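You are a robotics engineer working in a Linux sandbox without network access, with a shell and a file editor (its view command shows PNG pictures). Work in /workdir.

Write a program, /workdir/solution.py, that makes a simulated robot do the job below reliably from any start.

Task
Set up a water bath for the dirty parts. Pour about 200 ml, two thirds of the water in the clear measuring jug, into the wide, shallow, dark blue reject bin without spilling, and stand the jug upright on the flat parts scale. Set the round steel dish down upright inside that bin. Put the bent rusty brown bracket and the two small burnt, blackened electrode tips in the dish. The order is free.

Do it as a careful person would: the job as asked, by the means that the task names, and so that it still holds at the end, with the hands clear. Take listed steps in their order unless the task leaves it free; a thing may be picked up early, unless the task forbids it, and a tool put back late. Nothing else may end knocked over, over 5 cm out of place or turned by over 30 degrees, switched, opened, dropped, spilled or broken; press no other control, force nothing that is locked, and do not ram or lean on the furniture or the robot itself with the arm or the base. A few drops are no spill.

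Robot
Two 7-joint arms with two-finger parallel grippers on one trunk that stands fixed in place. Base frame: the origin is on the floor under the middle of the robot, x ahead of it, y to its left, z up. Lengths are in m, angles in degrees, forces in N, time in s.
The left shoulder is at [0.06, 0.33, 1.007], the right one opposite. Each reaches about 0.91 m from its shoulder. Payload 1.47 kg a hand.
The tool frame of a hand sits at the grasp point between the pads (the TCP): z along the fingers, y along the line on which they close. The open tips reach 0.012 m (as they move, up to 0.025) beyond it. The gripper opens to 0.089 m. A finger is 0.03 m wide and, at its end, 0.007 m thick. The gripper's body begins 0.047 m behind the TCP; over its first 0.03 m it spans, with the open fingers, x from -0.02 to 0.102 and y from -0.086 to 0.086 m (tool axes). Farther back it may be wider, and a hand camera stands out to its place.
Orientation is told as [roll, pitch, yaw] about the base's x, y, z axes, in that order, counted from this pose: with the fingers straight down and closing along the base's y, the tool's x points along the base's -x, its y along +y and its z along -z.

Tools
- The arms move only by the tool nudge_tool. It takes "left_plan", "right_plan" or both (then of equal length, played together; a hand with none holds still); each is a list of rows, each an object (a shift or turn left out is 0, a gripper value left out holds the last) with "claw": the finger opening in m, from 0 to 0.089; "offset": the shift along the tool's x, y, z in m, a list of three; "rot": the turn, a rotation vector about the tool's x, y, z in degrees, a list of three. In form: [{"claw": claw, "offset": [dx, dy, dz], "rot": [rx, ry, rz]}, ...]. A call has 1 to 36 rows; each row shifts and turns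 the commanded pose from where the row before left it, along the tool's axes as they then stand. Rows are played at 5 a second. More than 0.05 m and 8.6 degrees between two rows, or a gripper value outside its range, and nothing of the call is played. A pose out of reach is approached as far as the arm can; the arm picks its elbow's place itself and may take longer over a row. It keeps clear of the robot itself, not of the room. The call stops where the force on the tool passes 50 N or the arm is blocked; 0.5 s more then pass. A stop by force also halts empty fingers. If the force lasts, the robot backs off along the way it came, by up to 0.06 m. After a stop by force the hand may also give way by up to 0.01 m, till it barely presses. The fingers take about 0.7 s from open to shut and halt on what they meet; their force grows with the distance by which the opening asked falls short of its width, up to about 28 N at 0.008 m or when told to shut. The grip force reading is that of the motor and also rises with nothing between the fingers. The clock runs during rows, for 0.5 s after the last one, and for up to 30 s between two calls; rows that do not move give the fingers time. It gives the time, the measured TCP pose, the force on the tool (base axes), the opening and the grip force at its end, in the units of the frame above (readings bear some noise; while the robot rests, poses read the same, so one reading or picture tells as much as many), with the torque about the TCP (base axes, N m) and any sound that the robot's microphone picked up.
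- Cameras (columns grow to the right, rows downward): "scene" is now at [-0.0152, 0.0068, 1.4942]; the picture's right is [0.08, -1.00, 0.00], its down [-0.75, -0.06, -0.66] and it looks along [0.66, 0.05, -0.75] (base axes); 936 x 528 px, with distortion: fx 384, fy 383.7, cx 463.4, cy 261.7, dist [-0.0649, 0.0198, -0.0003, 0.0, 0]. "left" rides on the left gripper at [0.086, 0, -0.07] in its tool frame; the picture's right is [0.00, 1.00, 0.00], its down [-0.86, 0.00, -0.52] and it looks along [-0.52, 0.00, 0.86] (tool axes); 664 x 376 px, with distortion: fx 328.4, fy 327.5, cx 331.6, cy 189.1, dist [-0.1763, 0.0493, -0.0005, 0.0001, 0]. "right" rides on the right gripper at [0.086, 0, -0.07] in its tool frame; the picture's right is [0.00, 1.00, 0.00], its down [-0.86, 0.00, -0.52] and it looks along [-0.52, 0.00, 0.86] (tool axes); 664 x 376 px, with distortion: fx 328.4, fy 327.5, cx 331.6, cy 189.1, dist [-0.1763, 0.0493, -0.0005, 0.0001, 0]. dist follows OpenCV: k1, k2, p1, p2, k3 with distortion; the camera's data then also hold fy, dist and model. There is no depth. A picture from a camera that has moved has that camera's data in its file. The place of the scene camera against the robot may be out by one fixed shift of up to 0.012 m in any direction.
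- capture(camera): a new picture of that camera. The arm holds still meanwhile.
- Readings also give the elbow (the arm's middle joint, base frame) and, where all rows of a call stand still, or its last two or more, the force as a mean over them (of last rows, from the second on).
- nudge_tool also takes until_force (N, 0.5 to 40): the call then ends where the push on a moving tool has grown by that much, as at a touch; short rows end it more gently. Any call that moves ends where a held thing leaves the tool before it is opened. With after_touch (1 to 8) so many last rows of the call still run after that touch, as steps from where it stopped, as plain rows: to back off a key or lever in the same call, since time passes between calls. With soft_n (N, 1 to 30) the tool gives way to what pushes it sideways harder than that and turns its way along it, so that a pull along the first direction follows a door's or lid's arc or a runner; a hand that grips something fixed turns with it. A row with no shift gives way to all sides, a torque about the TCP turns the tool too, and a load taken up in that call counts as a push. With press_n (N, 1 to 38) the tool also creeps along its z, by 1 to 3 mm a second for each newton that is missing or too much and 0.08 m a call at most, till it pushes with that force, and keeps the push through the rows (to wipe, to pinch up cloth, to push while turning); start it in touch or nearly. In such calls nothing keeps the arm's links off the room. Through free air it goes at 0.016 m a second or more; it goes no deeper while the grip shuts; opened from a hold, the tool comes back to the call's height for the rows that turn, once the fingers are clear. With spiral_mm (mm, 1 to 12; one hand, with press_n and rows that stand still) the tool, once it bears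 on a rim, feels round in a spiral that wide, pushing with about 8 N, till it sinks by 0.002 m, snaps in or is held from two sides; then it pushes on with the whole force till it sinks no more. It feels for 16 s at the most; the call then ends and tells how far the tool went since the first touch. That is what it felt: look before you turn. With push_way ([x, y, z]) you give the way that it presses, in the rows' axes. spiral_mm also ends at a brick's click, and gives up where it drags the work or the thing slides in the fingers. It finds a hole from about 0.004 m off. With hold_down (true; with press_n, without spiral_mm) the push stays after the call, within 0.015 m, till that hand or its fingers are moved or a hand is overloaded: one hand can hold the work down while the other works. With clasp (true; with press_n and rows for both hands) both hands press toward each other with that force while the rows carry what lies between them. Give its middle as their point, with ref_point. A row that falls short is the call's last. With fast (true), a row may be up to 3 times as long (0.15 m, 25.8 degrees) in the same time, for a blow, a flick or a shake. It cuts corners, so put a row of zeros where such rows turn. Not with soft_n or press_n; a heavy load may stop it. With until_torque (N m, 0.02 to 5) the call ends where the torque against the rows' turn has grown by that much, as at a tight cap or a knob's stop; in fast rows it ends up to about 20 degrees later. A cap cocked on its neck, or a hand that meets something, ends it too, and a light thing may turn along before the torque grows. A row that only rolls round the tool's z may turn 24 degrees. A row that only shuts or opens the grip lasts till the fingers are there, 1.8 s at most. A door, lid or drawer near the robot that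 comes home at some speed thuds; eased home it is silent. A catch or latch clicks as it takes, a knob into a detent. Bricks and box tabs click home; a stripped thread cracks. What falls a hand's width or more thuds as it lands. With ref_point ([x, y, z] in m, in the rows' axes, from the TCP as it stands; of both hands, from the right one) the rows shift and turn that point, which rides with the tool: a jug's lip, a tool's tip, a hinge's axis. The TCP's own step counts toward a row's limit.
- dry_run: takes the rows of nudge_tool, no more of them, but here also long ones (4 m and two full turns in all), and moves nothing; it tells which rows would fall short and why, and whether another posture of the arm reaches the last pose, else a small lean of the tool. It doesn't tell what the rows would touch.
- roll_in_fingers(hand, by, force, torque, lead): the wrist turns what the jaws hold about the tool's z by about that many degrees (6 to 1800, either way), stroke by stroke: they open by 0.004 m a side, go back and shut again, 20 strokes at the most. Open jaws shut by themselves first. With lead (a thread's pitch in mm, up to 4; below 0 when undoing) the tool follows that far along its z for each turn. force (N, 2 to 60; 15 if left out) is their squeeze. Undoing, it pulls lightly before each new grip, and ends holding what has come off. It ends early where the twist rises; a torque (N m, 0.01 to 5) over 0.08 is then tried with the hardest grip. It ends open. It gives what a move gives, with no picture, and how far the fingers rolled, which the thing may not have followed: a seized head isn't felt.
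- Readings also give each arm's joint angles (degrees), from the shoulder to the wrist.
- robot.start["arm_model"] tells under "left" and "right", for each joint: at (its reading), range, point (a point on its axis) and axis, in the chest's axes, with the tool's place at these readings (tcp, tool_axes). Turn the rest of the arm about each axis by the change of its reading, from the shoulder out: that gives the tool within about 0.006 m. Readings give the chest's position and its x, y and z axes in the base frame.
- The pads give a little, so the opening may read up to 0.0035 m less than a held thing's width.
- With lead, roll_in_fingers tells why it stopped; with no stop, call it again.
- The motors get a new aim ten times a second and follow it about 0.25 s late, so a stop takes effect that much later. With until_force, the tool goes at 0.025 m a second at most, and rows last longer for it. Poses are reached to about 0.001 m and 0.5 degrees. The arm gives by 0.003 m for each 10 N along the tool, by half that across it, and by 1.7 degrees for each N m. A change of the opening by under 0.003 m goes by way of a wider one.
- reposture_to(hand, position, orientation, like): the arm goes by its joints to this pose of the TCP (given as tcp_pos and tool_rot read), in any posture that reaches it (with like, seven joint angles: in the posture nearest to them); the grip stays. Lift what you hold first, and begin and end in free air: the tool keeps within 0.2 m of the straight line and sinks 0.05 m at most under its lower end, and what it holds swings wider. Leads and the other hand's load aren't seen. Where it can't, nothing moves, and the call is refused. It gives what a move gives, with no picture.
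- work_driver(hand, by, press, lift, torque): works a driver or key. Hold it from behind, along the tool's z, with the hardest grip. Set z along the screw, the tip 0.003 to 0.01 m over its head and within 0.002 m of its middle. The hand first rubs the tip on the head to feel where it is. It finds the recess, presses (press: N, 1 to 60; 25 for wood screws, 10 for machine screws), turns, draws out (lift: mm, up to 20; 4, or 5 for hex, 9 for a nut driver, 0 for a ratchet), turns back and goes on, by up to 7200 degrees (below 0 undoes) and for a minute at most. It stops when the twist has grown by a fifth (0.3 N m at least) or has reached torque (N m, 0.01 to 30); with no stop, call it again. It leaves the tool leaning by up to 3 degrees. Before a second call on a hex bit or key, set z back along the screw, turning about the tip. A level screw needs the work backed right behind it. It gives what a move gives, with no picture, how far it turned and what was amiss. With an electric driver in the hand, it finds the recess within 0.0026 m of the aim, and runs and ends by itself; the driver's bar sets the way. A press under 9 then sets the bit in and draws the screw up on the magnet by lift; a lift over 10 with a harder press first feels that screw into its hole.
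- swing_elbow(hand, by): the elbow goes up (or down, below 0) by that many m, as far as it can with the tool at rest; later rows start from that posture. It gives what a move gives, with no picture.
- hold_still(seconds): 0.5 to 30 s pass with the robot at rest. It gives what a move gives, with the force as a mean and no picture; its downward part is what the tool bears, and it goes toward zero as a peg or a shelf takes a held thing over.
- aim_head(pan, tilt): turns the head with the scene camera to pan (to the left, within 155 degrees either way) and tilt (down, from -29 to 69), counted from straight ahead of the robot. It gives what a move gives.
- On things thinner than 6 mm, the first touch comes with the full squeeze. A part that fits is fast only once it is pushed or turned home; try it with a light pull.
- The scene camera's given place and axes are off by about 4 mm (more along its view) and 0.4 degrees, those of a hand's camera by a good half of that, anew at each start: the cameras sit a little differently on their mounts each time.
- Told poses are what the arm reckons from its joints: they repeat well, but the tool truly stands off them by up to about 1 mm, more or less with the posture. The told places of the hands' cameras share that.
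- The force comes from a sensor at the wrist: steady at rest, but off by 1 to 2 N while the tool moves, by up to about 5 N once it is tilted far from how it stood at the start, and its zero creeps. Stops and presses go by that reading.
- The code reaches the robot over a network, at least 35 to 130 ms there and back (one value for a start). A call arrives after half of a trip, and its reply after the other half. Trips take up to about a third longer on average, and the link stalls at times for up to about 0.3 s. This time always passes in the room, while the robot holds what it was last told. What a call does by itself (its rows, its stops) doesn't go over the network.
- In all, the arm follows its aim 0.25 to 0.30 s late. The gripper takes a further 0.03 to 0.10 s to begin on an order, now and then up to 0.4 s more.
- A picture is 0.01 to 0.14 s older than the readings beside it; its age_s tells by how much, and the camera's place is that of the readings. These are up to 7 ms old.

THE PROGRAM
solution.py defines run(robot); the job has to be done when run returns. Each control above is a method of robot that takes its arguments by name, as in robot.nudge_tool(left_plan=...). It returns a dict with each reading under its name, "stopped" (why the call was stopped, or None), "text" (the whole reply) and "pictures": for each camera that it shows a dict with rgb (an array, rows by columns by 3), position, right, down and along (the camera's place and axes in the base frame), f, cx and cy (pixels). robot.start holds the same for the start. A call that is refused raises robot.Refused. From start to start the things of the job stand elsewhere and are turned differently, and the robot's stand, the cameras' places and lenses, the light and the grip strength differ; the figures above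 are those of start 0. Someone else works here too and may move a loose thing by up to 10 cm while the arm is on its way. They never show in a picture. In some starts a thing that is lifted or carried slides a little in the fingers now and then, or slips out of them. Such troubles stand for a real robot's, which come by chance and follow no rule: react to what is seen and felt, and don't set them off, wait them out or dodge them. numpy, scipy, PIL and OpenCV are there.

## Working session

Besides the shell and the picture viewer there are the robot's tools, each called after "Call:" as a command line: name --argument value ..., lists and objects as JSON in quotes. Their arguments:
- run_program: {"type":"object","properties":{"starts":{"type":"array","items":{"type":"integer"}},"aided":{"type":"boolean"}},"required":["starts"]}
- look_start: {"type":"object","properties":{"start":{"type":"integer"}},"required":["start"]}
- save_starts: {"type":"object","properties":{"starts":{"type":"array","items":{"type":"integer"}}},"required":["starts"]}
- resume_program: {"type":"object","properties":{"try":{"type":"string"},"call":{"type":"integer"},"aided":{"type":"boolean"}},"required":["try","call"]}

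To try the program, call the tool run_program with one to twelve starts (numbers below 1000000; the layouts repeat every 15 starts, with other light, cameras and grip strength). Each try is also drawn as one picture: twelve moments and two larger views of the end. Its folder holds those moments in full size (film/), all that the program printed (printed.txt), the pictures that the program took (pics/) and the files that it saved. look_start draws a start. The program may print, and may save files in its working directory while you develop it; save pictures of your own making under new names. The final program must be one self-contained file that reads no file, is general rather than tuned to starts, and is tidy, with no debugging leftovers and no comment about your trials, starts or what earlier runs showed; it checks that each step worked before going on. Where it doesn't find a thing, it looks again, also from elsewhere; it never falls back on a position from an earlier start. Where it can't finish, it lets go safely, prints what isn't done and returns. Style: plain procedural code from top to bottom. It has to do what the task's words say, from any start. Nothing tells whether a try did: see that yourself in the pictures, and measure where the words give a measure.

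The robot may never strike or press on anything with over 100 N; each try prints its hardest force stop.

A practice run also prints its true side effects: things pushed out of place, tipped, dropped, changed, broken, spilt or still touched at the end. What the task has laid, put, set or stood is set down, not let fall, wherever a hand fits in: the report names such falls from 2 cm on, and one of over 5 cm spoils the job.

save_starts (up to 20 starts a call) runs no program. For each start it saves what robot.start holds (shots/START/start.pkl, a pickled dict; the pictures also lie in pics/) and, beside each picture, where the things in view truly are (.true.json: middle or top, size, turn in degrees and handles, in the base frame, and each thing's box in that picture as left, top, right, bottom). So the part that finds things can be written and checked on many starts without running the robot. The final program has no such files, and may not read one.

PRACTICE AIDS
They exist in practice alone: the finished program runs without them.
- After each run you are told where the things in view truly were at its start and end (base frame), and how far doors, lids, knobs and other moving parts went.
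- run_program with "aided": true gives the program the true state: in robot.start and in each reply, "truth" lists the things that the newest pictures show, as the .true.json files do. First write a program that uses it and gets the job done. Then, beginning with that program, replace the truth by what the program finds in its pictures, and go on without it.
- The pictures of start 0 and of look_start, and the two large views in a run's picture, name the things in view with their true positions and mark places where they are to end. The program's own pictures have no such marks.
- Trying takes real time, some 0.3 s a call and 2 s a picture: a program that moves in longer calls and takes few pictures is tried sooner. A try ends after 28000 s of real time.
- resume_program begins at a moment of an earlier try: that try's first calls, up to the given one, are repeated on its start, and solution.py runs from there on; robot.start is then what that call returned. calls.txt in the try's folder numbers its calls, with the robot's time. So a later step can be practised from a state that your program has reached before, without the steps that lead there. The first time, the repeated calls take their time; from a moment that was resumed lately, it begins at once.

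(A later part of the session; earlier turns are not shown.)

```bash
cd /workdir/dev; ls -la; cat build.sh; wc -l p*.py; cat p0_head.py p1_arm.py
```

```text
total 412
drwxr-xr-x 2 agent agent  4096 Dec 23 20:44 .
drwxr-xr-x 7 agent agent  4096 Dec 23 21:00 ..
-rw-r--r-- 1 agent agent   804 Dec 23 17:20 a1.py
-rw-r--r-- 1 agent agent   430 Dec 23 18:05 a2.py
-rw-r--r-- 1 agent agent  2094 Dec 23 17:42 base0.py
-rw-r--r-- 1 agent agent  1405 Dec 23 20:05 bincache.py
-rw-r--r-- 1 agent agent  2143 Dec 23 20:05 bineval.py
-rw-r--r-- 1 agent agent  1190 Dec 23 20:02 binshow.py
-rwxr-xr-x 1 agent agent   321 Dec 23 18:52 build.sh
-rw-r--r-- 1 agent agent   660 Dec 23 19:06 c1.py
-rw-r--r-- 1 agent agent   389 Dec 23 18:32 cache.py
-rw-r--r-- 1 agent agent   491 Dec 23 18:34 cache2.py
-rw-r--r-- 1 agent agent   775 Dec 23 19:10 carve.py
-rw-r--r-- 1 agent agent   812 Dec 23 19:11 carve2.py
-rw-r--r-- 1 agent agent   804 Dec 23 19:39 carve3.py
-rw-r--r-- 1 agent agent  1090 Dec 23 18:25 crops.py
-rw-r--r-- 1 agent agent   986 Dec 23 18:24 data.py
-rw-r--r-- 1 agent agent   687 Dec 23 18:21 disp.py
-rw-r--r-- 1 agent agent   778 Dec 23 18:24 e1.py
-rw-r--r-- 1 agent agent   779 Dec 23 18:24 e2.py
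-rw-r--r-- 1 agent agent  2288 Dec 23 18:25 e3.py
-rw-r--r-- 1 agent agent  1252 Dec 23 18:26 e4.py
-rw-r--r-- 1 agent agent  1970 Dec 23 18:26 e5.py
-rw-r--r-- 1 agent agent   287 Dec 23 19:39 ed.py
-rw-r--r-- 1 agent agent  1264 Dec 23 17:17 ex1.py
-rw-r--r-- 1 agent agent   679 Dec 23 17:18 ex2.py
-rw-r--r-- 1 agent agent  2642 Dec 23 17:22 ex3.py
-rw-r--r-- 1 agent agent  2421 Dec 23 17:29 ex4.py
-rw-r--r-- 1 agent agent  2381 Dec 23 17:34 ex5.py
-rw-r--r-- 1 agent agent  2906 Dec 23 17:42 ex6.py
-rw-r--r-- 1 agent agent  1484 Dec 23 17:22 kin.py
-rw-r--r-- 1 agent agent  1744 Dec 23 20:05 lib.py
-rw-r--r-- 1 agent agent   518 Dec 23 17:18 mont.py
-rw-r--r-- 1 agent agent  1379 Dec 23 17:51 offline.py
-rw-r--r-- 1 agent agent  4938 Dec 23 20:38 p0_head.py
-rw-r--r-- 1 agent agent  3487 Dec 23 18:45 p0_old.py
-rw-r--r-- 1 agent agent 13592 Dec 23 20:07 p1_arm.py
-rw-r--r-- 1 agent agent 12553 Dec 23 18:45 p1_old.py
-rw-r--r-- 1 agent agent 15040 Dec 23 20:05 p2_see.py
-rw-r--r-- 1 agent agent  2900 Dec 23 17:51 p2_stub.py
-rw-r--r-- 1 agent agent 12674 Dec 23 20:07 p3_find.py
-rw-r--r-- 1 agent agent 19821 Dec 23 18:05 p3_job.py
-rw-r--r-- 1 agent agent 19821 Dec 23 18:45 p3_old.py
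-rw-r--r-- 1 agent agent 12674 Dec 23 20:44 p3_v1.py
-rw-r--r-- 1 agent agent 19904 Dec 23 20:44 p4_job.py
-rw-r--r-- 1 agent agent 19592 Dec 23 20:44 p4_v1.py
-rw-r--r-- 1 agent agent  5147 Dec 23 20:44 p9_debug.py
-rw-r--r-- 1 agent agent   514 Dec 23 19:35 pick.py
-rw-r--r-- 1 agent agent  1015 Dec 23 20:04 s1.py
-rw-r--r-- 1 agent agent  1169 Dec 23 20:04 s2.py
-rw-r--r-- 1 agent agent  1077 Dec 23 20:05 scalecache.py
-rw-r--r-- 1 agent agent   412 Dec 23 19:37 sw.py
-rw-r--r-- 1 agent agent   656 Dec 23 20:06 t1.py
-rw-r--r-- 1 agent agent  1181 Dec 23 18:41 t10.py
-rw-r--r-- 1 agent agent  1092 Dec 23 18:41 t11.py
-rw-r--r-- 1 agent agent  1008 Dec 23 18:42 t11b.py
-rw-r--r-- 1 agent agent  1713 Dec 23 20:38 t2.py
-rw-r--r-- 1 agent agent   483 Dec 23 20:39 t3.py
-rw-r--r-- 1 agent agent   780 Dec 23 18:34 t3b.py
-rw-r--r-- 1 agent agent   520 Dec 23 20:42 t4.py
-rw-r--r-- 1 agent agent   727 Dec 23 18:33 t5.py
-rw-r--r-- 1 agent agent   739 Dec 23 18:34 t6.py
-rw-r--r-- 1 agent agent  1368 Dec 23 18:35 t7.py
-rw-r--r-- 1 agent agent  1405 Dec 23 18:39 t8.py
-rw-r--r-- 1 agent agent  1432 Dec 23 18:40 t9.py
-rw-r--r-- 1 agent agent   447 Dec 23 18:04 tagpics.py
-rw-r--r-- 1 agent agent  1266 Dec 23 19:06 tipdata.py
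-rw-r--r-- 1 agent agent  1673 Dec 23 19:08 tipfeat.py
-rw-r--r-- 1 agent agent  1081 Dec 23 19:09 tipfeat2.py
-rw-r--r-- 1 agent agent   823 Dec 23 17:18 vis.py
#!/bin/bash
cd /workdir/dev
if [ "$1" = debug ]; then cat p0_head.py p1_arm.py p2_see.py p3_find.py p4_job.py p9_debug.py > ../solution.py
else cat p0_head.py p1_arm.py p2_see.py p3_find.py p4_job.py > ../solution.py; fi
cd ..; python -c "import solution" && python -m pyflakes solution.py 2>/dev/null; wc -l solution.py
   137 p0_head.py
   104 p0_old.py
   302 p1_arm.py
   273 p1_old.py
   272 p2_see.py
    62 p2_stub.py
   270 p3_find.py
   391 p3_job.py
   391 p3_old.py
   270 p3_v1.py
   390 p4_job.py
   381 p4_v1.py
    85 p9_debug.py
    14 pick.py
  3342 total
"""Sets up a water bath for the dirty parts.

One hand takes the jug by its rim, pours two thirds of the water into the bin and stands the jug
on the scale. Then the bracket and the two tips are laid in the dish, and the dish is set into the
bin. Things are found by fitting their shapes to the camera pictures, and are looked at again
before each grasp and before anything is set down.

Poses are 4 x 4 matrices in the base frame, lengths are in metres and angles in degrees. The place
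of a thing on the bench is (x, y, yaw).
"""
from itertools import chain, product
from types import SimpleNamespace

import cv2
import numpy as np
from PIL import Image, ImageDraw, ImageFont
from scipy.ndimage import maximum_filter
from scipy.spatial.transform import Rotation

HANDS = ("left", "right")
BENCH = 0.9
CLUTTER_HEIGHT = 0.2
TRAVEL_HEIGHT = BENCH + 0.28
HOVER = 0.065
REACH = 0.95
OPEN = 0.089
TRIES = 5

# The bin's x is its long axis, the jug's x points to its handle, the scale's x to its display.
BIN_BASE, BIN_HEIGHT, BIN_FLOOR = (0.149, 0.089), 0.1, 0.004
JUG_FOOT, JUG_RIM, JUG_HEIGHT, JUG_LIP, JUG_HANDLE = 0.05, 0.06, 0.145, 0.07, 0.096
DISH_FOOT, DISH_RIM, DISH_HEIGHT, DISH_FLOOR = 0.058, 0.074, 0.042, 0.014
SCALE_HALF, SCALE_HEIGHT = (0.11, 0.085), 0.018
SCALE_PAN, SCALE_DISPLAY, SCALE_BUTTON = (-0.018, 0, 0), (0.087, 0, 0), (0.087, 0.056, 0)
PART_SIZE = {"bracket": (0.09, 0.044, 0.022), "tip": (0.018, 0.018, 0.018)}
BRACKET_HAT = 0.048
JUG_GRAMS, FULL_ML, LEFT_ML, SPARE_ML = 160, 300, 100, 16

# The jug keeps all its water at the first tilt and a third of it at the last one.
READY_TILT, BRIM_TILT, POUR_TILT = 40, 55, 73.5
JUG_CARRY, JUG_POUR, DISH_CARRY = BIN_HEIGHT + 0.06, BIN_HEIGHT + 0.022, BIN_HEIGHT + 0.04
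JUG_OPENING, DISH_OPENING = 0.036, 0.03

KINDS = {"bin": "bin", "scale": "scale", "jug": "jug", "dish": "dish",
         "bracket": "bracket", "first tip": "tip", "second tip": "tip"}
PARTS = ("bracket", "first tip", "second tip")

# The height of the point looked at, the camera's distance and its slant, for a close view of each kind.
CLOSE_VIEW = {"bin": (0.06, 0.36, 10), "scale": (0.02, 0.33, 10), "jug": (0.07, 0.28, 30),
              "dish": (0.03, 0.28, 10), "bracket": (0.01, 0.28, 25), "tip": (0.01, 0.28, 35)}
# How far the fingers open to let go of each kind.
RELEASE = {"jug": 0.03, "dish": 0.016, "bracket": 0.01, "tip": 0.008}


class Trouble(Exception):
    """A step did not work out, but may if it is tried again."""


class Missing(Trouble):
    """A thing was not found, though it was looked for everywhere."""


# ---------------------------------------------------------------- poses

def shift(x=0.0, y=0.0, z=0.0):
    pose = np.eye(4)
    pose[:3, 3] = x, y, z
    return pose


def turn(axis, angle):
    pose = np.eye(4)
    pose[:3, :3] = cv2.Rodrigues(np.eye(3)["xyz".index(axis)] * np.radians(angle))[0]
    return pose


def standing(place, height=0.0):
    """The pose of a thing that stands at this place, so high above the bench."""
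    return shift(place[0], place[1], BENCH + height) @ turn("z", place[2])


def place_of(pose):
    return np.array([pose[0, 3], pose[1, 3], bearing(pose[:3, 0])])


def pointing(lean):
    """A hand that points down, leant so that the fingers point towards its camera's side (+x)."""
    return turn("y", -lean) @ turn("x", 180)


def apply(pose, points):
    return np.asarray(points) @ pose[:3, :3].T + pose[:3, 3]


def bearing(vector):
    return np.degrees(np.arctan2(vector[1], vector[0]))


def heading(angle):
    return np.array([np.cos(np.radians(angle)), np.sin(np.radians(angle))])


def wrap(angle, period=360):
    return (angle + period / 2) % period - period / 2


def apart(a, b):
    return float(np.hypot(a[0] - b[0], a[1] - b[1]))


def turn_between(a, b):
    """The rotation vector (degrees, in the axes of a) that turns pose a into pose b."""
    return Rotation.from_matrix(a[:3, :3].T @ b[:3, :3]).as_rotvec(degrees=True)


def unlike(a, b):
    """How far two poses are apart, with 10 degrees counted as 0.01 m."""
    return np.linalg.norm(a[:3, 3] - b[:3, 3]) + np.linalg.norm(turn_between(a, b)) / 1000


def swept(start, goal, yaw):
    """Poses that take a level thing from start straight to the point goal while it turns by yaw."""
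    way = np.asarray(goal) - start[:3, 3]
    count = int(max(abs(yaw) / 20, np.linalg.norm(way) / 0.04)) + 1
    return [shift(*(way * k / count)) @ start @ turn("z", yaw * k / count) for k in range(1, count + 1)]


def block(xs, ys, zs, step):
    """Points that fill the box between these bounds."""
    axes = [np.linspace(low, high, int(np.ceil((high - low) / step)) + 1) for low, high in (xs, ys, zs)]
    return np.stack(np.meshgrid(*axes), -1).reshape(-1, 3)


def ring(radius, height, count=48):
    angles = np.linspace(0, 2 * np.pi, count, endpoint=False)
    return np.column_stack([radius * np.cos(angles), radius * np.sin(angles), np.full(count, height)])


# ---------------------------------------------------------------- the arms

def tool_pose(bot, hand):
    pose = shift(*bot.now[hand + "_tcp_pos"])
    pose[:3, :3] = Rotation.from_euler("xyz", bot.now[hand + "_tool_rot"], degrees=True).as_matrix()
    return pose @ turn("y", 180)


def joints(bot, hand):
    return np.array(bot.now[hand + "_joint angles"], float)


def finger_gap(bot, hand):
    return bot.now[hand + "_finger_gap"]


def arm_of(start, hand):
    arm = SimpleNamespace(**{name: np.array(value, float) for name, value in start["arm_model"][hand].items()})
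    arm.point += start["chest position"]
    arm.tcp += start["chest position"]
    arm.shoulder = arm.point[0]
    return arm


def forward(arm, angles):
    """The tool's pose, the joints' places and the joints' axes at these joint angles."""
    rotation, offset = np.eye(3), np.zeros(3)
    points, axes = np.empty((7, 3)), np.empty((7, 3))
    for k, change in enumerate(np.radians(angles - arm.at)):
        points[k], axes[k] = rotation @ arm.point[k] + offset, rotation @ arm.axis[k]
        rotation = rotation @ cv2.Rodrigues(arm.axis[k] * change)[0]
        offset = points[k] - rotation @ arm.point[k]
    pose = shift(*(rotation @ arm.tcp + offset))
    pose[:3, :3] = rotation @ arm.tool_axes.T
    return pose, points, axes


def backbone(arm, angles):
    """The corners of the arm's middle line, from the shoulder to the gripper's body."""
    pose, points, axes = forward(arm, angles)
    upper, lower = (points[k] + axes[k] * (axes[k] @ (points[3] - points[k])) for k in (2, 4))
    return np.array([points[0], upper, points[3], lower, points[5], points[6], apply(pose, [0, 0, -0.15])])


def plain_posture(arm, pose):
    """A first guess at the joint angles for a pose: elbow up and the arm in an upright plane."""
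    angles = np.array([arm.axis[0, 2] * bearing(apply(pose, [0, 0, -0.25]) - arm.shoulder), 0, 0, 90, 0, 90, 0])
    guess, _, axes = forward(arm, angles)
    rest = guess[:3, :3].T @ pose[:3, :3]
    roll = bearing([rest[0, 0] + rest[1, 1], rest[1, 0] - rest[0, 1]])
    angles[6] = np.clip(roll * np.sign(axes[6] @ guess[:3, 2]), -165, 165)
    return angles


def inverse(arm, pose, angles=None):
    """Joint angles near the given ones that reach the pose, or None."""
    angles = plain_posture(arm, pose) if angles is None else angles
    for _ in range(25):
        now, points, axes = forward(arm, angles)
        error = np.r_[pose[:3, 3] - now[:3, 3], 0.3 * cv2.Rodrigues(pose[:3, :3] @ now[:3, :3].T)[0].ravel()]
        if np.linalg.norm(error) < 0.001:
            return angles
        jacobian = np.vstack([np.cross(axes, now[:3, 3] - points).T, 0.3 * axes.T])
        step = np.degrees(jacobian.T @ np.linalg.solve(jacobian @ jacobian.T + 3e-4 * np.eye(6), error))
        angles = np.clip(angles + step * min(1, 25 / np.abs(step).max()), arm.range[:, 0] + 3, arm.range[:, 1] - 3)
        angles[3] = max(angles[3], 28)
    return None


def strain(arm, angles):
    """Grows as the arm nears a joint's limit, full stretch, a full fold or a straight wrist."""
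    margin = np.minimum(angles - arm.range[:, 0], arm.range[:, 1] - angles)
    excess = np.r_[(30 - margin) / 20, (58 - angles[3]) / 16, (angles[3] - 145) / 12, (25 - angles[5]) / 25,
                   (np.abs(angles[[2, 4]]) - (45, 100)) / 40]
    return float(np.sum(np.maximum(excess, 0) ** 2))


def stretch(arm, pose):
    """A quick measure of how far the arm has to stretch for a pose; it is 4 at its full length."""
    to_shoulder = arm.shoulder - apply(pose, [0, 0, -0.247])
    along = to_shoulder @ pose[:3, 2]
    across = np.sqrt(to_shoulder @ to_shoulder - along ** 2)
    return (max(0, np.hypot(along, across - 0.076) - 0.6) / 0.024) ** 2


def follow(bot, hand, poses, angles=None):
    """Runs through poses in thought. Gives the last joint angles and the worst strain on the way."""
    arm, worst = bot.arms[hand], 0.0
    for pose in poses:
        angles = inverse(arm, pose, angles)
        if angles is None:
            return None, np.inf
        forearm = np.linspace(*backbone(arm, angles)[3:5], 8)
        worst = max(worst, strain(arm, angles) + max(0, 0.08 - clearance(obstacles(bot), forearm)) * 150)
    return angles, worst


def move(bot, hand, poses, speed=0.2, spin=40, gap=None, touch=None):
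    """Takes the tool through the poses. Gives False if a touch or anything else stopped it."""
    now, rows = tool_pose(bot, hand), []
    for pose in poses:
        way, rotation = pose[:3, 3] - now[:3, 3], turn_between(now, pose)
        count = int(5 * max(np.linalg.norm(way) / speed, np.linalg.norm(rotation) / spin)) + 1
        for k in range(count):
            axes = now[:3, :3] @ cv2.Rodrigues(np.radians(rotation) * k / count)[0]
            rows.append({"offset": (axes.T @ way / count).tolist(), "rot": (rotation / count).tolist()})
        now = pose
    if gap is not None:
        rows[0]["claw"] = gap
    guard = {"until_force": touch} if touch else {}
    for first in range(0, len(rows), 36):
        bot.now = bot.robot.nudge_tool(**{hand + "_plan": rows[first:first + 36]}, **guard)
        if bot.now["stopped"]:
            poses = poses[:np.argmin([unlike(pose, tool_pose(bot, hand)) for pose in poses])]
            break
    if bot.load:
        bot.load.trail += poses
    return not bot.now["stopped"]


def move_freely(bot, hand, poses, **options):
    """A move that has to arrive without meeting anything."""
    if not move(bot, hand, poses, **options):
        raise Trouble(f"the {hand} hand was {bot.now['stopped']}")
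    if unlike(tool_pose(bot, hand), poses[-1]) > 0.015:
        raise Trouble(f"the {hand} hand fell short of its aim")


def set_fingers(bot, hand, gap):
    bot.now = bot.robot.nudge_tool(**{hand + "_plan": [{"claw": gap}]})


def lifted(bot, hand, pose, height):
    """The pose raised straight up at first, then also drawn in so that it stays within reach."""
    out = pose[:2, 3] - bot.arms[hand].shoulder[:2]
    distance = np.linalg.norm(out)
    pull = max(0, height - 0.07) * np.clip((distance - 0.5) * 4, 0, 0.8)
    return shift(*(-out / distance * pull), height) @ pose


def raised(bot, hand, pose, level):
    """The empty hand's pose lifted to a level, and leant outwards as far as it takes to keep it in easy reach."""
    arm, high = bot.arms[hand], lifted(bot, hand, pose, max(0, level - pose[2, 3]))
    facing = turn("z", bearing(high[:2, 3] - arm.shoulder[:2]))
    for lean in range(0, 41, 5):
        high[:3, :3] = (facing @ turn("y", -lean) @ facing.T @ pose)[:3, :3]
        if stretch(arm, high) < stretch(arm, pose) + 0.5:
            break
    return high


def descent(bot, hand, pose):
    """The empty hand's way down to a pose: at the height of travel, over the clutter, just above it and there."""
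    top = BENCH + CLUTTER_HEIGHT
    return [raised(bot, hand, pose, level) for level in (TRAVEL_HEIGHT, top, min(top, pose[2, 3] + 0.05))] + [pose]


def swing(bot, hand, pose, angles, halvings=3):
    """Takes the arm by its joints to a pose in free air. A way that dips or is refused is gone in halves."""
    middle = (joints(bot, hand) + angles) / 2
    halfway = forward(bot.arms[hand], middle)[0]
    dip = max(0, min(tool_pose(bot, hand)[2, 3], pose[2, 3]) - halfway[2, 3])
    if dip < 0.025 or not halvings:
        orientation = Rotation.from_matrix((pose @ turn("y", 180))[:3, :3]).as_euler("xyz", degrees=True)
        try:
            bot.now = bot.robot.reposture_to(hand=hand, position=pose[:3, 3].tolist(),
                                             orientation=orientation.tolist(), like=angles.tolist())
            return
        except bot.robot.Refused:
            pass
    halfway = shift(z=dip) @ halfway
    middle = inverse(bot.arms[hand], halfway, middle)
    if middle is None or not halvings:
        raise Trouble(f"the {hand} arm finds no way")
    swing(bot, hand, halfway, middle, halvings - 1)
    swing(bot, hand, pose, angles, halvings - 1)


def travel(bot, hand, pose, gap):
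    """Takes the empty hand to a pose from above, with the arm in its plain posture. Low down it feels its way."""
    high, low, *rest = descent(bot, hand, pose)
    angles = inverse(bot.arms[hand], high)
    if angles is None:
        raise Trouble(f"the {hand} arm does not reach there")
    if tool_pose(bot, hand)[2, 3] < TRAVEL_HEIGHT - 0.01:
        move(bot, hand, descent(bot, hand, tool_pose(bot, hand))[-2::-1])
    swing(bot, hand, high, angles)
    move_freely(bot, hand, [low], speed=0.15, gap=gap)
    if low[2, 3] > pose[2, 3]:
        move_freely(bot, hand, rest, touch=8)


def parking_pose(bot, hand):
    """The arm is folded away to its own side, out of the head camera's view of the bench."""
    shoulder = bot.arms[hand].shoulder
    facing = 95 * np.sign(shoulder[1])
    return standing((*(shoulder[:2] + 0.3 * heading(facing)), facing), 0.4) @ pointing(0)


def is_parked(bot, hand):
    return unlike(tool_pose(bot, hand), parking_pose(bot, hand)) < 0.03


def park(bot, hand):
    if not is_parked(bot, hand):
        travel(bot, hand, parking_pose(bot, hand), OPEN)


def take_hand(bot, *places):
    """Picks the hand that is nearest to all these places and parks the other one."""
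    near, far = sorted(HANDS, key=lambda hand: max(apart(place, bot.arms[hand].shoulder) for place in places))
    park(bot, far)
    return near


# ---------------------------------------------------------------- room for the hand

def finger_reach(gap):
    """How far the finger tips stand out beyond the TCP at this opening."""
    return np.sqrt(0.055 ** 2 - ((gap - 0.018) / 2) ** 2) - 0.0296


def finger_points(gap):
    """Points of one finger, in the tool frame."""
    tip, half = finger_reach(gap), gap / 2
    return np.vstack([block((-0.015, 0.015), (half, half + 0.007), (tip - 0.012, tip), 0.0075),
                      block((-0.015, 0.015), (half, half + 0.012), (tip - 0.04, tip - 0.019), 0.012),
                      block((-0.015, 0.015), (half, half + 0.022), (tip - 0.058, tip - 0.046), 0.015),
                      block((-0.015, 0.015), (half + 0.02, half + 0.042), (tip - 0.1, tip - 0.072), 0.015)])


def hand_points(gap):
    """Points of both fingers, the gripper's body and its camera, in the tool frame."""
    return np.vstack([finger_points(gap), finger_points(gap) * (1, -1, 1),
                      block((-0.02, 0.02), (-0.04, 0.04), (-0.05, -0.05), 0.014),
                      block((-0.038, 0.038), (-0.05, 0.05), (-0.13, -0.08), 0.025),
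                      block((0.066, 0.102), (-0.018, 0.018), (-0.085, -0.05), 0.018)])


def part_points(kind):
    length, width, height = PART_SIZE[kind]
    if kind == "tip":
        return np.vstack([ring(width / 2, 0, 8), ring(width / 2, height, 8), [(0, 0, 0), (0, 0, height / 2)]])
    return np.vstack([block((-length / 2, length / 2), (-width / 2, width / 2), (0, 0), 0.011),
                      block((-BRACKET_HAT / 2, BRACKET_HAT / 2), (-width / 2, width / 2), (height, height), 0.011)])


def obstacles(bot, *but):
    """The known things, without the named ones and without what the hand carries."""
    carried = [bot.load.name] if bot.load else []
    return [thing for name, thing in bot.things.items() if name not in (*but, *carried) and thing.on not in carried]


def clearance(things, points):
    """The least distance from a set of points (or from each set) to the things; below zero inside one."""
    least = np.ones(points.shape[:-2])
    for thing in things:
        x, y, z = np.moveaxis(apply(np.linalg.inv(standing(thing.place, thing.height)), points), -1, 0)
        if thing.kind == "bin":
            beyond = np.maximum(np.abs(x) - BIN_BASE[0], np.abs(y) - BIN_BASE[1])
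            distance = np.maximum(np.abs(beyond - 0.013) - 0.013, z - BIN_HEIGHT)
        elif thing.kind == "dish":
            wall = DISH_FOOT + (DISH_RIM - DISH_FOOT) * np.minimum(z / DISH_HEIGHT, 1)
            distance = np.maximum(np.abs(np.hypot(x, y) - wall) - 0.001, z - DISH_HEIGHT)
        elif thing.kind == "jug":
            handle = np.maximum(np.abs(x - 0.075) - 0.028, np.abs(y) - 0.012)
            distance = np.maximum(np.minimum(np.hypot(x, y) - JUG_RIM, handle), z - JUG_HEIGHT)
        elif thing.kind == "scale":
            distance = np.max([np.abs(x) - SCALE_HALF[0], np.abs(y) - SCALE_HALF[1], z - SCALE_HEIGHT], 0)
        elif thing.kind == "tip":
            distance = np.maximum(np.hypot(x, y) - PART_SIZE["tip"][0] / 2, z - PART_SIZE["tip"][2])
        else:
            length, width, height = PART_SIZE["bracket"]
            top = np.where(np.abs(x) < BRACKET_HAT / 2 + 0.003, height, 0.007)
            distance = np.max([np.abs(x) - length / 2, np.abs(y) - width / 2, z - top], 0)
        least = np.minimum(least, distance.min(-1))
    return least


def crowding(room, wanted):
    """The cost of having less room than wanted; it is 3 where no room is left."""
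    return 3 * np.maximum(0, 1 - room / wanted) ** 2


def cheapest(options, finish, most=80):
    """Picks from options (cost, ...) the one that is cheapest once finish has added its dearer costs."""
    least, best = 20, None
    for cost, *option in sorted(options, key=lambda option: option[0])[:most]:
        if cost >= least - 0.05:
            break
        extra, result = finish(*option)
        if cost + extra < least:
            least, best = cost + extra, result
    return (np.inf, None) if best is None else (least, best)


def chosen(plan, aim):
    if plan[1] is None:
        raise Trouble(f"there is no way to {aim}")
    return plan[1]
```

```bash
cd /workdir/dev; cat p4_job.py
```

```text
# ---------------------------------------------------------------- the water

def rim_grip(radius, height, slope, around, side, lean):
    """The tool's pose, in a vessel's frame, for pinching its wall."""
    return turn("z", around) @ shift(radius, 0, height) @ turn("y", slope) @ turn("z", 90 * side) @ pointing(lean)


def tipped(x, y, yaw, tilt, height):
    """The jug's pose with its lip over (x, y), tipped so far, and its lowest point so high above the bench."""
    sag = JUG_HEIGHT * np.cos(np.radians(tilt)) - (JUG_LIP - JUG_FOOT) * np.sin(np.radians(tilt))
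    return standing((x, y, yaw), height + max(0, sag)) @ turn("y", -tilt) @ shift(JUG_LIP, 0, -JUG_HEIGHT)


def lip_of(pose):
    """The (x, y, yaw, tilt, height) of the jug at this pose."""
    x, y, z = apply(pose, [-JUG_LIP, 0, JUG_HEIGHT])
    lip = np.array([x, y, bearing(pose[:3, 1]) - 90, bearing(pose[2, [2, 0]]), 0])
    return np.r_[lip[:4], z - apply(tipped(*lip), [-JUG_LIP, 0, JUG_HEIGHT])[2]]


def jug_path(start, goal, grip, fineness=1):
    """Tool poses that take the jug from one (x, y, yaw, tilt, height) to another."""
    count = int(fineness * np.max(np.abs(goal - start) / (0.1, 0.1, 25, 15, 0.1))) + 2
    return [tipped(*lip) @ grip for lip in np.linspace(start, goal, count)]


def plan_pour(bot, hand, start, grip, angles):
    """Picks the lip's place over the bin and the way the jug faces. Gives the cost and (lip, joint angles)."""
    tub, fingers = standing(bot.things["bin"].place), hand_points(0.01)
    options = []
    for yaw, along in product(start[2] + np.arange(-220, 221, 20), (-0.07, -0.035, 0, 0.035, 0.07)):
        spot = apply(tub, [along, 0, 0])[:2] + 0.012 * heading(yaw)
        ends = np.r_[spot, yaw, READY_TILT, start[4]], np.r_[spot, yaw, POUR_TILT, JUG_POUR]
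        reach = max(stretch(bot.arms[hand], tipped(*lip) @ grip) for lip in ends)
        options.append((abs(yaw - start[2]) / 300 + 60 * along ** 2 + reach, *ends))

    def finish(lip, steep):
        pouring = jug_path(lip, steep, grip)
        if clearance(obstacles(bot, "jug"), apply(pouring[-1], fingers)) < 0.012:
            return np.inf, None
        ready, carrying = follow(bot, hand, jug_path(start, lip, grip), angles)
        if ready is None:
            return np.inf, None
        return max(carrying, follow(bot, hand, pouring, ready)[1]), (lip, ready)

    return cheapest(options, finish, 25)


def plan_stand(bot, hand, start, grip, angles):
    """Picks the way the jug faces on the scale. Gives the cost and (the tool's pose there, the path to above it)."""
    middle = apply(standing(bot.things["scale"].place), SCALE_PAN)
    options = []
    for yaw in start[2] + np.arange(-220, 221, 20):
        goal = standing((*middle[:2], yaw), SCALE_HEIGHT) @ grip
        above = lifted(bot, hand, goal, start[4] - SCALE_HEIGHT)
        lip = np.r_[lip_of(above @ np.linalg.inv(grip))[:2], yaw, 0, start[4]]
        reach = max(stretch(bot.arms[hand], pose) for pose in (above, goal))
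        options.append((abs(yaw - start[2]) / 300 + reach, lip, goal))

    def finish(lip, goal):
        hover = shift(z=0.06) @ goal
        cost = follow(bot, hand, jug_path(start, lip, grip) + [hover], angles)[1]
        return cost, (goal, jug_path(start, lip, grip, 3) + [hover])

    return cheapest(options, finish, 10)


def plan_jug_grip(bot, hand):
    """Picks a pinch on the jug's rim from which the arm can both pour and reach the scale.

    Gives the cost and (grip, the way up). If it can, it takes the jug so high that no slide brings it down on the bin."""
    jug, fingers = bot.things["jug"], hand_points(JUG_OPENING)
    base = standing(jug.place, jug.height)
    options = []
    for around, side, lean, height in product((-90, -70, -50, 50, 70, 90), (-1, 1), (-15, 0, 15, 30), (JUG_CARRY, JUG_POUR)):
        grip = rim_grip(JUG_RIM - 0.003, JUG_HEIGHT - (0.026 if lean < 20 else 0.02), 4, around, side, lean)
        room = clearance(obstacles(bot, "jug"), apply(base @ grip, fingers))
        cost = (abs(lean) / 100 + 0.5 * (side * around > 0) + 2 * (height < JUG_CARRY) + crowding(room, 0.02)
                + shunned(bot, base @ grip) + stretch(bot.arms[hand], shift(z=HOVER) @ base @ grip))
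        options.append((cost, grip, height - jug.height))

    def finish(grip, rise):
        poses = [lifted(bot, hand, base @ grip, height) for height in (0.07, rise)]
        angles, lifting = follow(bot, hand, approach(bot, hand, base @ grip) + poses)
        if angles is None:
            return np.inf, None
        pouring, plan = plan_pour(bot, hand, lip_of(poses[-1] @ np.linalg.inv(grip)), grip, angles)
        if plan is None:
            return np.inf, None
        return lifting + pouring + plan_stand(bot, hand, plan[0], grip, plan[1])[0], (grip, rise)

    return cheapest(options, finish, 48)


def pour(bot, hand):
    """Takes the jug over the bin and tips it until a third of the water is left."""
    grip, lip = bot.load.grip, lip_of(held_pose(bot))
    for _ in range(4):
        start, (lip, _) = lip, chosen(plan_pour(bot, hand, lip, grip, joints(bot, hand)), "pour into the bin")
        move_freely(bot, hand, jug_path(start, lip, grip, 3), speed=0.12, spin=30)
        if not bin_has_moved(bot, hand):
            break
    else:
        raise Trouble("the bin does not stay in one place")
    check_hold(bot)
    peek(bot, hand)
    brim, steep = (np.r_[lip[:3], tilt, JUG_POUR] for tilt in (BRIM_TILT, POUR_TILT + max(0, bot.pours - 1)))
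    mark = len(bot.load.trail)
    move_freely(bot, hand, jug_path(lip, brim, grip, 3), spin=15)
    peek(bot, hand)
    move_freely(bot, hand, jug_path(brim, steep, grip, 3), spin=4)
    bot.now = bot.robot.hold_still(seconds=4)
    peek(bot, hand)
    bot.water, bot.pours = LEFT_ML, bot.pours + 1
    move_freely(bot, hand, jug_path(steep, lip, grip, 3), spin=15)
    peek(bot, hand)
    del bot.load.trail[mark:]


def stand_jug(bot, hand):
    scale = bot.things["scale"]
    for _ in range(4):
        plan = plan_stand(bot, hand, lip_of(held_pose(bot)), bot.load.grip, joints(bot, hand))
        goal, path = chosen(plan, "reach the scale")
        move_freely(bot, hand, path, speed=0.12, spin=30)
        before = scale.place
        if not refind(bot, "scale", [look(bot, hand)], lenience=0.05):
            raise Trouble("the scale is out of sight")
        if unlike(standing(before), standing(scale.place)) < 0.018:
            return set_down(bot, goal)
    raise Trouble("the scale does not stay in one place")


def serve_jug(bot):
    """Pours, unless that is done, and stands the jug on the scale."""
    for name in ("scale", "bin", "jug"):
        hand = locate(bot, name, "scale", "bin", "jug")
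    find_handle(bot, hand)
    grip, rise = chosen(plan_jug_grip(bot, hand), "take the jug")
    grasp(bot, hand, "jug", grip, JUG_OPENING, (0.002, 0.012))
    start = tool_pose(bot, hand)
    peek(bot, hand)
    move_freely(bot, hand, [shift(z=0.015) @ start], speed=0.03)
    move_freely(bot, hand, [lifted(bot, hand, start, height) for height in (0.07, rise)], speed=0.08)
    peek(bot, hand)
    if bot.water > LEFT_ML + SPARE_ML:
        pour(bot, hand)
    stand_jug(bot, hand)


def jug_is_served(bot):
    """Looks whether the jug stands in the middle of the scale, and reads from the scale how much is left in it."""
    jug, scale = bot.things.get("jug"), bot.things.get("scale")
    if not jug or not scale or jug.on != "scale":
        return False
    hand, seen = take_hand(bot, scale.place), False
    for side in (0, 40, -40):
        view = view_from(bot, hand, apply(standing(scale.place), [0.02, 0, 0]), 0.04, 0.3, 15, side)
        if refind(bot, "scale", [view], lenience=0.05):
            water = (read_display(view, scale) or 0) - JUG_GRAMS
            bot.water = water if 0 < water <= FULL_ML + SPARE_ML else bot.water
            seen |= refind(bot, "jug", [view], lenience=0.05)
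            if seen and bot.water == water:
                break
    centred = apart(jug.place, apply(standing(scale.place), SCALE_PAN)) < 0.03
    return seen and centred and bot.water <= LEFT_ML + SPARE_ML


# ---------------------------------------------------------------- the parts

def part_hold(width, floor, lean):
    """The tool's pose on a part of this width at the origin, with the finger tips so high above the ground."""
    sin, cos, reach = np.sin(np.radians(lean)), np.cos(np.radians(lean)), finger_reach(width)
    return shift((0.008 + 0.01 * cos - reach) * sin, 0, floor + reach * cos + 0.015 * sin) @ pointing(lean)


def plan_part_grip(bot, hand, name):
    """Picks a hold on a part with which the arm also reaches the dish. Gives the cost and (grip, opening)."""
    part, dish, arm = bot.things[name], bot.things["dish"], bot.arms[hand]
    outward = bearing(part.place[:2] - arm.shoulder[:2])
    over_dish = standing((*dish.place[:2], bearing(dish.place[:2] - arm.shoulder[:2])), dish.height + 0.075)
    if part.kind == "tip":
        ways = [(outward + yaw, PART_SIZE["tip"][0], 0.003, 0) for yaw in range(-120, 121, 15)]
    else:
        ways = [(part.place[2] + yaw, PART_SIZE["bracket"][1], 0.003, 0) for yaw in (0, 180)]
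        ways += [(part.place[2] + yaw, BRACKET_HAT, 0.009, 0.6) for yaw in (-90, 90)]
    options = []
    for (yaw, width, floor, dislike), lean, spare in product(ways, (0, 10, 20, 30, 40, 45, 50, 55), (0.028, 0.014)):
        hold = part_hold(width, floor, lean)
        pose = standing((*part.place[:2], yaw), part.height) @ hold
        points = apply(pose, hand_points(width + spare))
        room = clearance(obstacles(bot, name), points)
        cost = (dislike + (lean / 45) ** 2 + (wrap(yaw - outward) / 150) ** 2 + 0.5 * (spare < 0.02)
                + crowding(room, 0.012) + clutter(bot, np.vstack([points, points + (0, 0, 0.05)])) + shunned(bot, pose)
                + stretch(arm, shift(z=0.04) @ pose) + min(6, stretch(arm, over_dish @ hold)))
        options.append((cost, pose, width + spare))

    def finish(pose, opening):
        cost = follow(bot, hand, approach(bot, hand, pose) + [lifted(bot, hand, pose, 0.16)])[1]
        return cost, (np.linalg.inv(standing(part.place, part.height)) @ pose, opening)

    return cheapest(options, finish)


def plan_carry(bot, hand, goal, yaw, points):
    """Picks the lowest safe way to above the goal, turning by yaw. Gives the cost and (poses, whether all is free)."""
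    start, options = tool_pose(bot, hand), []
    ground = apply(start, points)[:, 2].min() - BENCH
    for height in (0.07, 0.1, 0.13, 0.16, 0.19):
        first = lifted(bot, hand, start, max(0, height - ground))
        last = lifted(bot, hand, goal, max(0.06, height - DISH_FLOOR))
        lean = np.radians(turn_between(turn("z", yaw) @ first, last))
        across = swept(first, last[:3, 3], yaw)
        for k, pose in enumerate(across):
            pose[:3, :3] = pose[:3, :3] @ cv2.Rodrigues(lean * (k + 1) / len(across))[0]
        passed = np.vstack([apply(pose, points) for pose in [first] + across])
        risk = 2 * crowding(clearance(obstacles(bot), passed), 0.02) + clutter(bot, passed) / 2
        path = [shift(z=max(0, 0.05 - ground)) @ start, first, *across, shift(z=0.06) @ goal]
        options.append((6 * height + risk, (path, risk < 0.1)))
    return min(options, key=lambda option: option[0])


def plan_lay(bot, hand):
    """Picks a free spot in the dish. Gives the cost and (the tool's pose there, the way, whether that is free).

    The bracket goes a little to one side, and the tips go side by side next to it."""
    dish, kind, facing = bot.things["dish"], KINDS[bot.load.name], bearing(held_pose(bot)[:3, 0])
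    part = apply(np.linalg.inv(bot.load.grip), part_points(kind))
    points = np.vstack([part, hand_points(finger_gap(bot, hand) + RELEASE[kind])])
    if kind == "bracket":
        spots = np.vstack([(0, 0, 0), ring(0.015, 0, 24)])
        dislike = 1.5 * (np.hypot(*spots[:, :2].T) < 0.006)
    else:
        spots = np.vstack([ring(0.016, 0, 12), ring(0.03, 0, 24), ring(0.036, 0, 30), ring(0.042, 0, 36)])
        along = spots[:, :2] @ heading(bot.things.get("bracket", dish).place[2])
        first = not any(thing.kind == "tip" and thing.on == "dish" for thing in obstacles(bot))
        dislike = first * 2.5 * np.maximum(0, 1 - np.abs(along) / 0.022)
    near = [thing for thing in obstacles(bot) if apart(thing.place, dish.place) < 0.35]
    options = []
    for yaw, tilt in product(range(-180, 181, 15), (0, -10, 10, -20, 20)):
        pose = turn("z", facing + yaw) @ bot.load.grip @ turn("y", tilt)
        middle, lowest = apply(pose, part).mean(0), apply(pose, points)[:, 2].min()
        pose = shift(*(dish.place[:2] - middle[:2]), BENCH + dish.height + DISH_FLOOR - lowest) @ pose
        cost = abs(yaw) / 400 + (tilt / (12 if kind == "bracket" else 24)) ** 2 + stretch(bot.arms[hand], pose)
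        if cost < 12:
            costs = dislike + crowding(clearance(near, apply(pose, points) + spots[:, None]), 0.01)
            pose = shift(*spots[costs.argmin()]) @ pose
            options.append((cost + costs.min() + shunned(bot, pose), pose, yaw))

    def finish(pose, yaw):
        carrying, (path, free) = plan_carry(bot, hand, pose, yaw, points)
        return carrying + follow(bot, hand, path + [pose], joints(bot, hand))[1], (pose, path, free)

    return cheapest(options, finish, 30)


def lay_part(bot, name):
    hand = locate(bot, name, "dish")
    part, dish = bot.things[name], bot.things["dish"]
    if part.on == "dish":
        return
    for other in set(PARTS) & set(bot.things) - {name}:
        if bot.things[other].on != "dish" and apart(bot.things[other].place, part.place) < 0.1:
            if not refind(bot, other, bot.views[-1:]):
                del bot.things[other]
    grip, opening = chosen(plan_part_grip(bot, hand, name), f"take the {name}")
    grasp(bot, hand, name, grip, opening, (0.012, 0.026) if part.kind == "tip" else (0.015, 0.06))
    for _ in range(4):
        goal, path, free = chosen(plan_lay(bot, hand), "reach into the dish")
        move_freely(bot, hand, path, speed=0.15, touch=None if free else 10)
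        before = dish.place
        if not refind(bot, "dish", [look(bot, hand)], lenience=0.05):
            raise Trouble("the dish is out of sight")
        if apart(before, dish.place) < 0.012:
            return set_down(bot, shift(*(dish.place - before)[:2]) @ goal)
    raise Trouble("the dish does not stay in one place")


def part_is_laid(bot, name):
    """Looks into the dish, from other sides too if the part should be there but does not show."""
    hand = locate(bot, "dish", name)
    part, dish = bot.things.get(name), bot.things["dish"]
    if not part or part.on != "dish":
        return False
    for side in (0, 60, -60):
        view = view_from(bot, hand, dish.place, 0.02, 0.25, 10, side) if side else bot.views[-1]
        if refind(bot, name, [view], 0.02) or refind(bot, name, [view], 0.11):
            return part.on == "dish"
    del bot.things[name]
    return False


# ---------------------------------------------------------------- the dish

def plan_dish_down(bot, hand, start, grip, angles):
    """Picks the dish's place in the bin. Gives the cost and (the tool's pose there, the path to above it)."""
    tub, fingers = bot.things["bin"], hand_points(finger_gap(bot, hand) + RELEASE["dish"] if bot.load else 0.022)
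    height = max(0, BENCH + DISH_CARRY - start[2, 3])
    rising = [lifted(bot, hand, start @ grip, part) for part in (min(0.06, height), height)]
    options = []
    for along, yaw in product((-0.05, -0.025, 0, 0.025, 0.05), range(-200, 201, 10)):
        goal = standing((*apply(standing(tub.place), [along, 0, 0])[:2], bearing(start[:3, 0]) + yaw), BIN_FLOOR)
        above = shift(z=DISH_CARRY - BIN_FLOOR) @ goal
        options.append((100 * along ** 2 + abs(yaw) / 400 + crowding(clearance([tub], apply(goal @ grip, fingers)), 0.02)
                        + stretch(bot.arms[hand], above @ grip) + shunned(bot, goal @ grip), goal @ grip, above, yaw))

    def finish(goal, above, yaw):
        path = rising + [pose @ grip for pose in swept(rising[-1] @ np.linalg.inv(grip), above[:3, 3], yaw)]
        return follow(bot, hand, path + [goal], angles)[1], (goal, path)

    return cheapest(options, finish, 12)


def plan_dish_grip(bot, hand):
    """Picks a pinch on the dish's rim with which the hand also fits into the bin."""
    dish, fingers = bot.things["dish"], hand_points(DISH_OPENING)
    base = standing(dish.place, dish.height)
    options = []
    for around, side, lean in product(range(0, 360, 15), (-1, 1), (0, 15, 30)):
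        grip = rim_grip(DISH_RIM - 0.003, DISH_HEIGHT - (0.004 if lean < 20 else 0), 20, around, side, lean)
        points = apply(base @ grip, fingers)
        options.append((lean / 60 + crowding(clearance(obstacles(bot, "dish"), points), 0.012)
                        + clutter(bot, points) / 2 + shunned(bot, base @ grip)
                        + stretch(bot.arms[hand], lifted(bot, hand, base @ grip, DISH_CARRY)), grip))

    def finish(grip):
        angles, taking = follow(bot, hand, approach(bot, hand, base @ grip))
        if angles is None:
            return np.inf, None
        return taking + plan_dish_down(bot, hand, base, grip, angles)[0], grip

    return cheapest(options, finish, 40)


def place_dish(bot):
    for name in ("bin", "dish"):
        hand = locate(bot, name, "bin", "dish")
    if bot.things["dish"].on == "bin":
        return
    grasp(bot, hand, "dish", chosen(plan_dish_grip(bot, hand), "take the dish"), DISH_OPENING, (0.001, 0.012), 0.04)
    move_freely(bot, hand, [shift(z=0.015) @ tool_pose(bot, hand)], speed=0.03)
    for _ in range(4):
        plan = plan_dish_down(bot, hand, held_pose(bot), bot.load.grip, joints(bot, hand))
        goal, path = chosen(plan, "reach into the bin")
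        move_freely(bot, hand, path, speed=0.12, spin=30)
        if not bin_has_moved(bot, hand):
            return set_down(bot, goal)
    raise Trouble("the bin does not stay in one place")


def dish_is_placed(bot):
    if "dish" in bot.things and bot.things["dish"].on == "bin":
        locate(bot, "dish")
    return "dish" in bot.things and bot.things["dish"].on == "bin"


# ---------------------------------------------------------------- the job

def achieve(bot, check, act, *names):
    """Looks and acts in turn until the check passes. After trouble, what is held is first put back."""
    for tries_left in range(TRIES, -1, -1):
        try:
            if check(bot, *names):
                return True
            if tries_left:
                act(bot, *names)
        except (Trouble, bot.robot.Refused) as trouble:
            print(f"Trouble: {trouble}.")
            let_go(bot)
            if isinstance(trouble, Missing):
                break
    return False


def run(robot):
    bot = SimpleNamespace(robot=robot, now=robot.start, arms={hand: arm_of(robot.start, hand) for hand in HANDS},
                          views=[], casts={camera: [] for camera in ("scene", *HANDS)},
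                          unseen=np.ones(SPACE.shape[:3], bool), clutter=np.zeros(SPACE.shape[:3], bool),
                          things={}, misses=[], load=None, water=FULL_ML, pours=0)
    steps = {"pour the water and stand the jug on the scale": (jug_is_served, serve_jug),
             **{f"put the {name} in the dish": (part_is_laid, lay_part, name) for name in PARTS},
             "set the dish in the bin": (dish_is_placed, place_dish)}
    achieve(bot, lambda bot: bot.things, survey)
    for step in steps.values():
        achieve(bot, *step)
    undone = [aim for aim, step in steps.items() if not achieve(bot, *step)]
    undone += [f"take the {hand} hand away" for hand in HANDS if not achieve(bot, is_parked, park, hand)]
    print("Not done: " + "; ".join(undone) + "." if undone else "The water bath is set up.")
```

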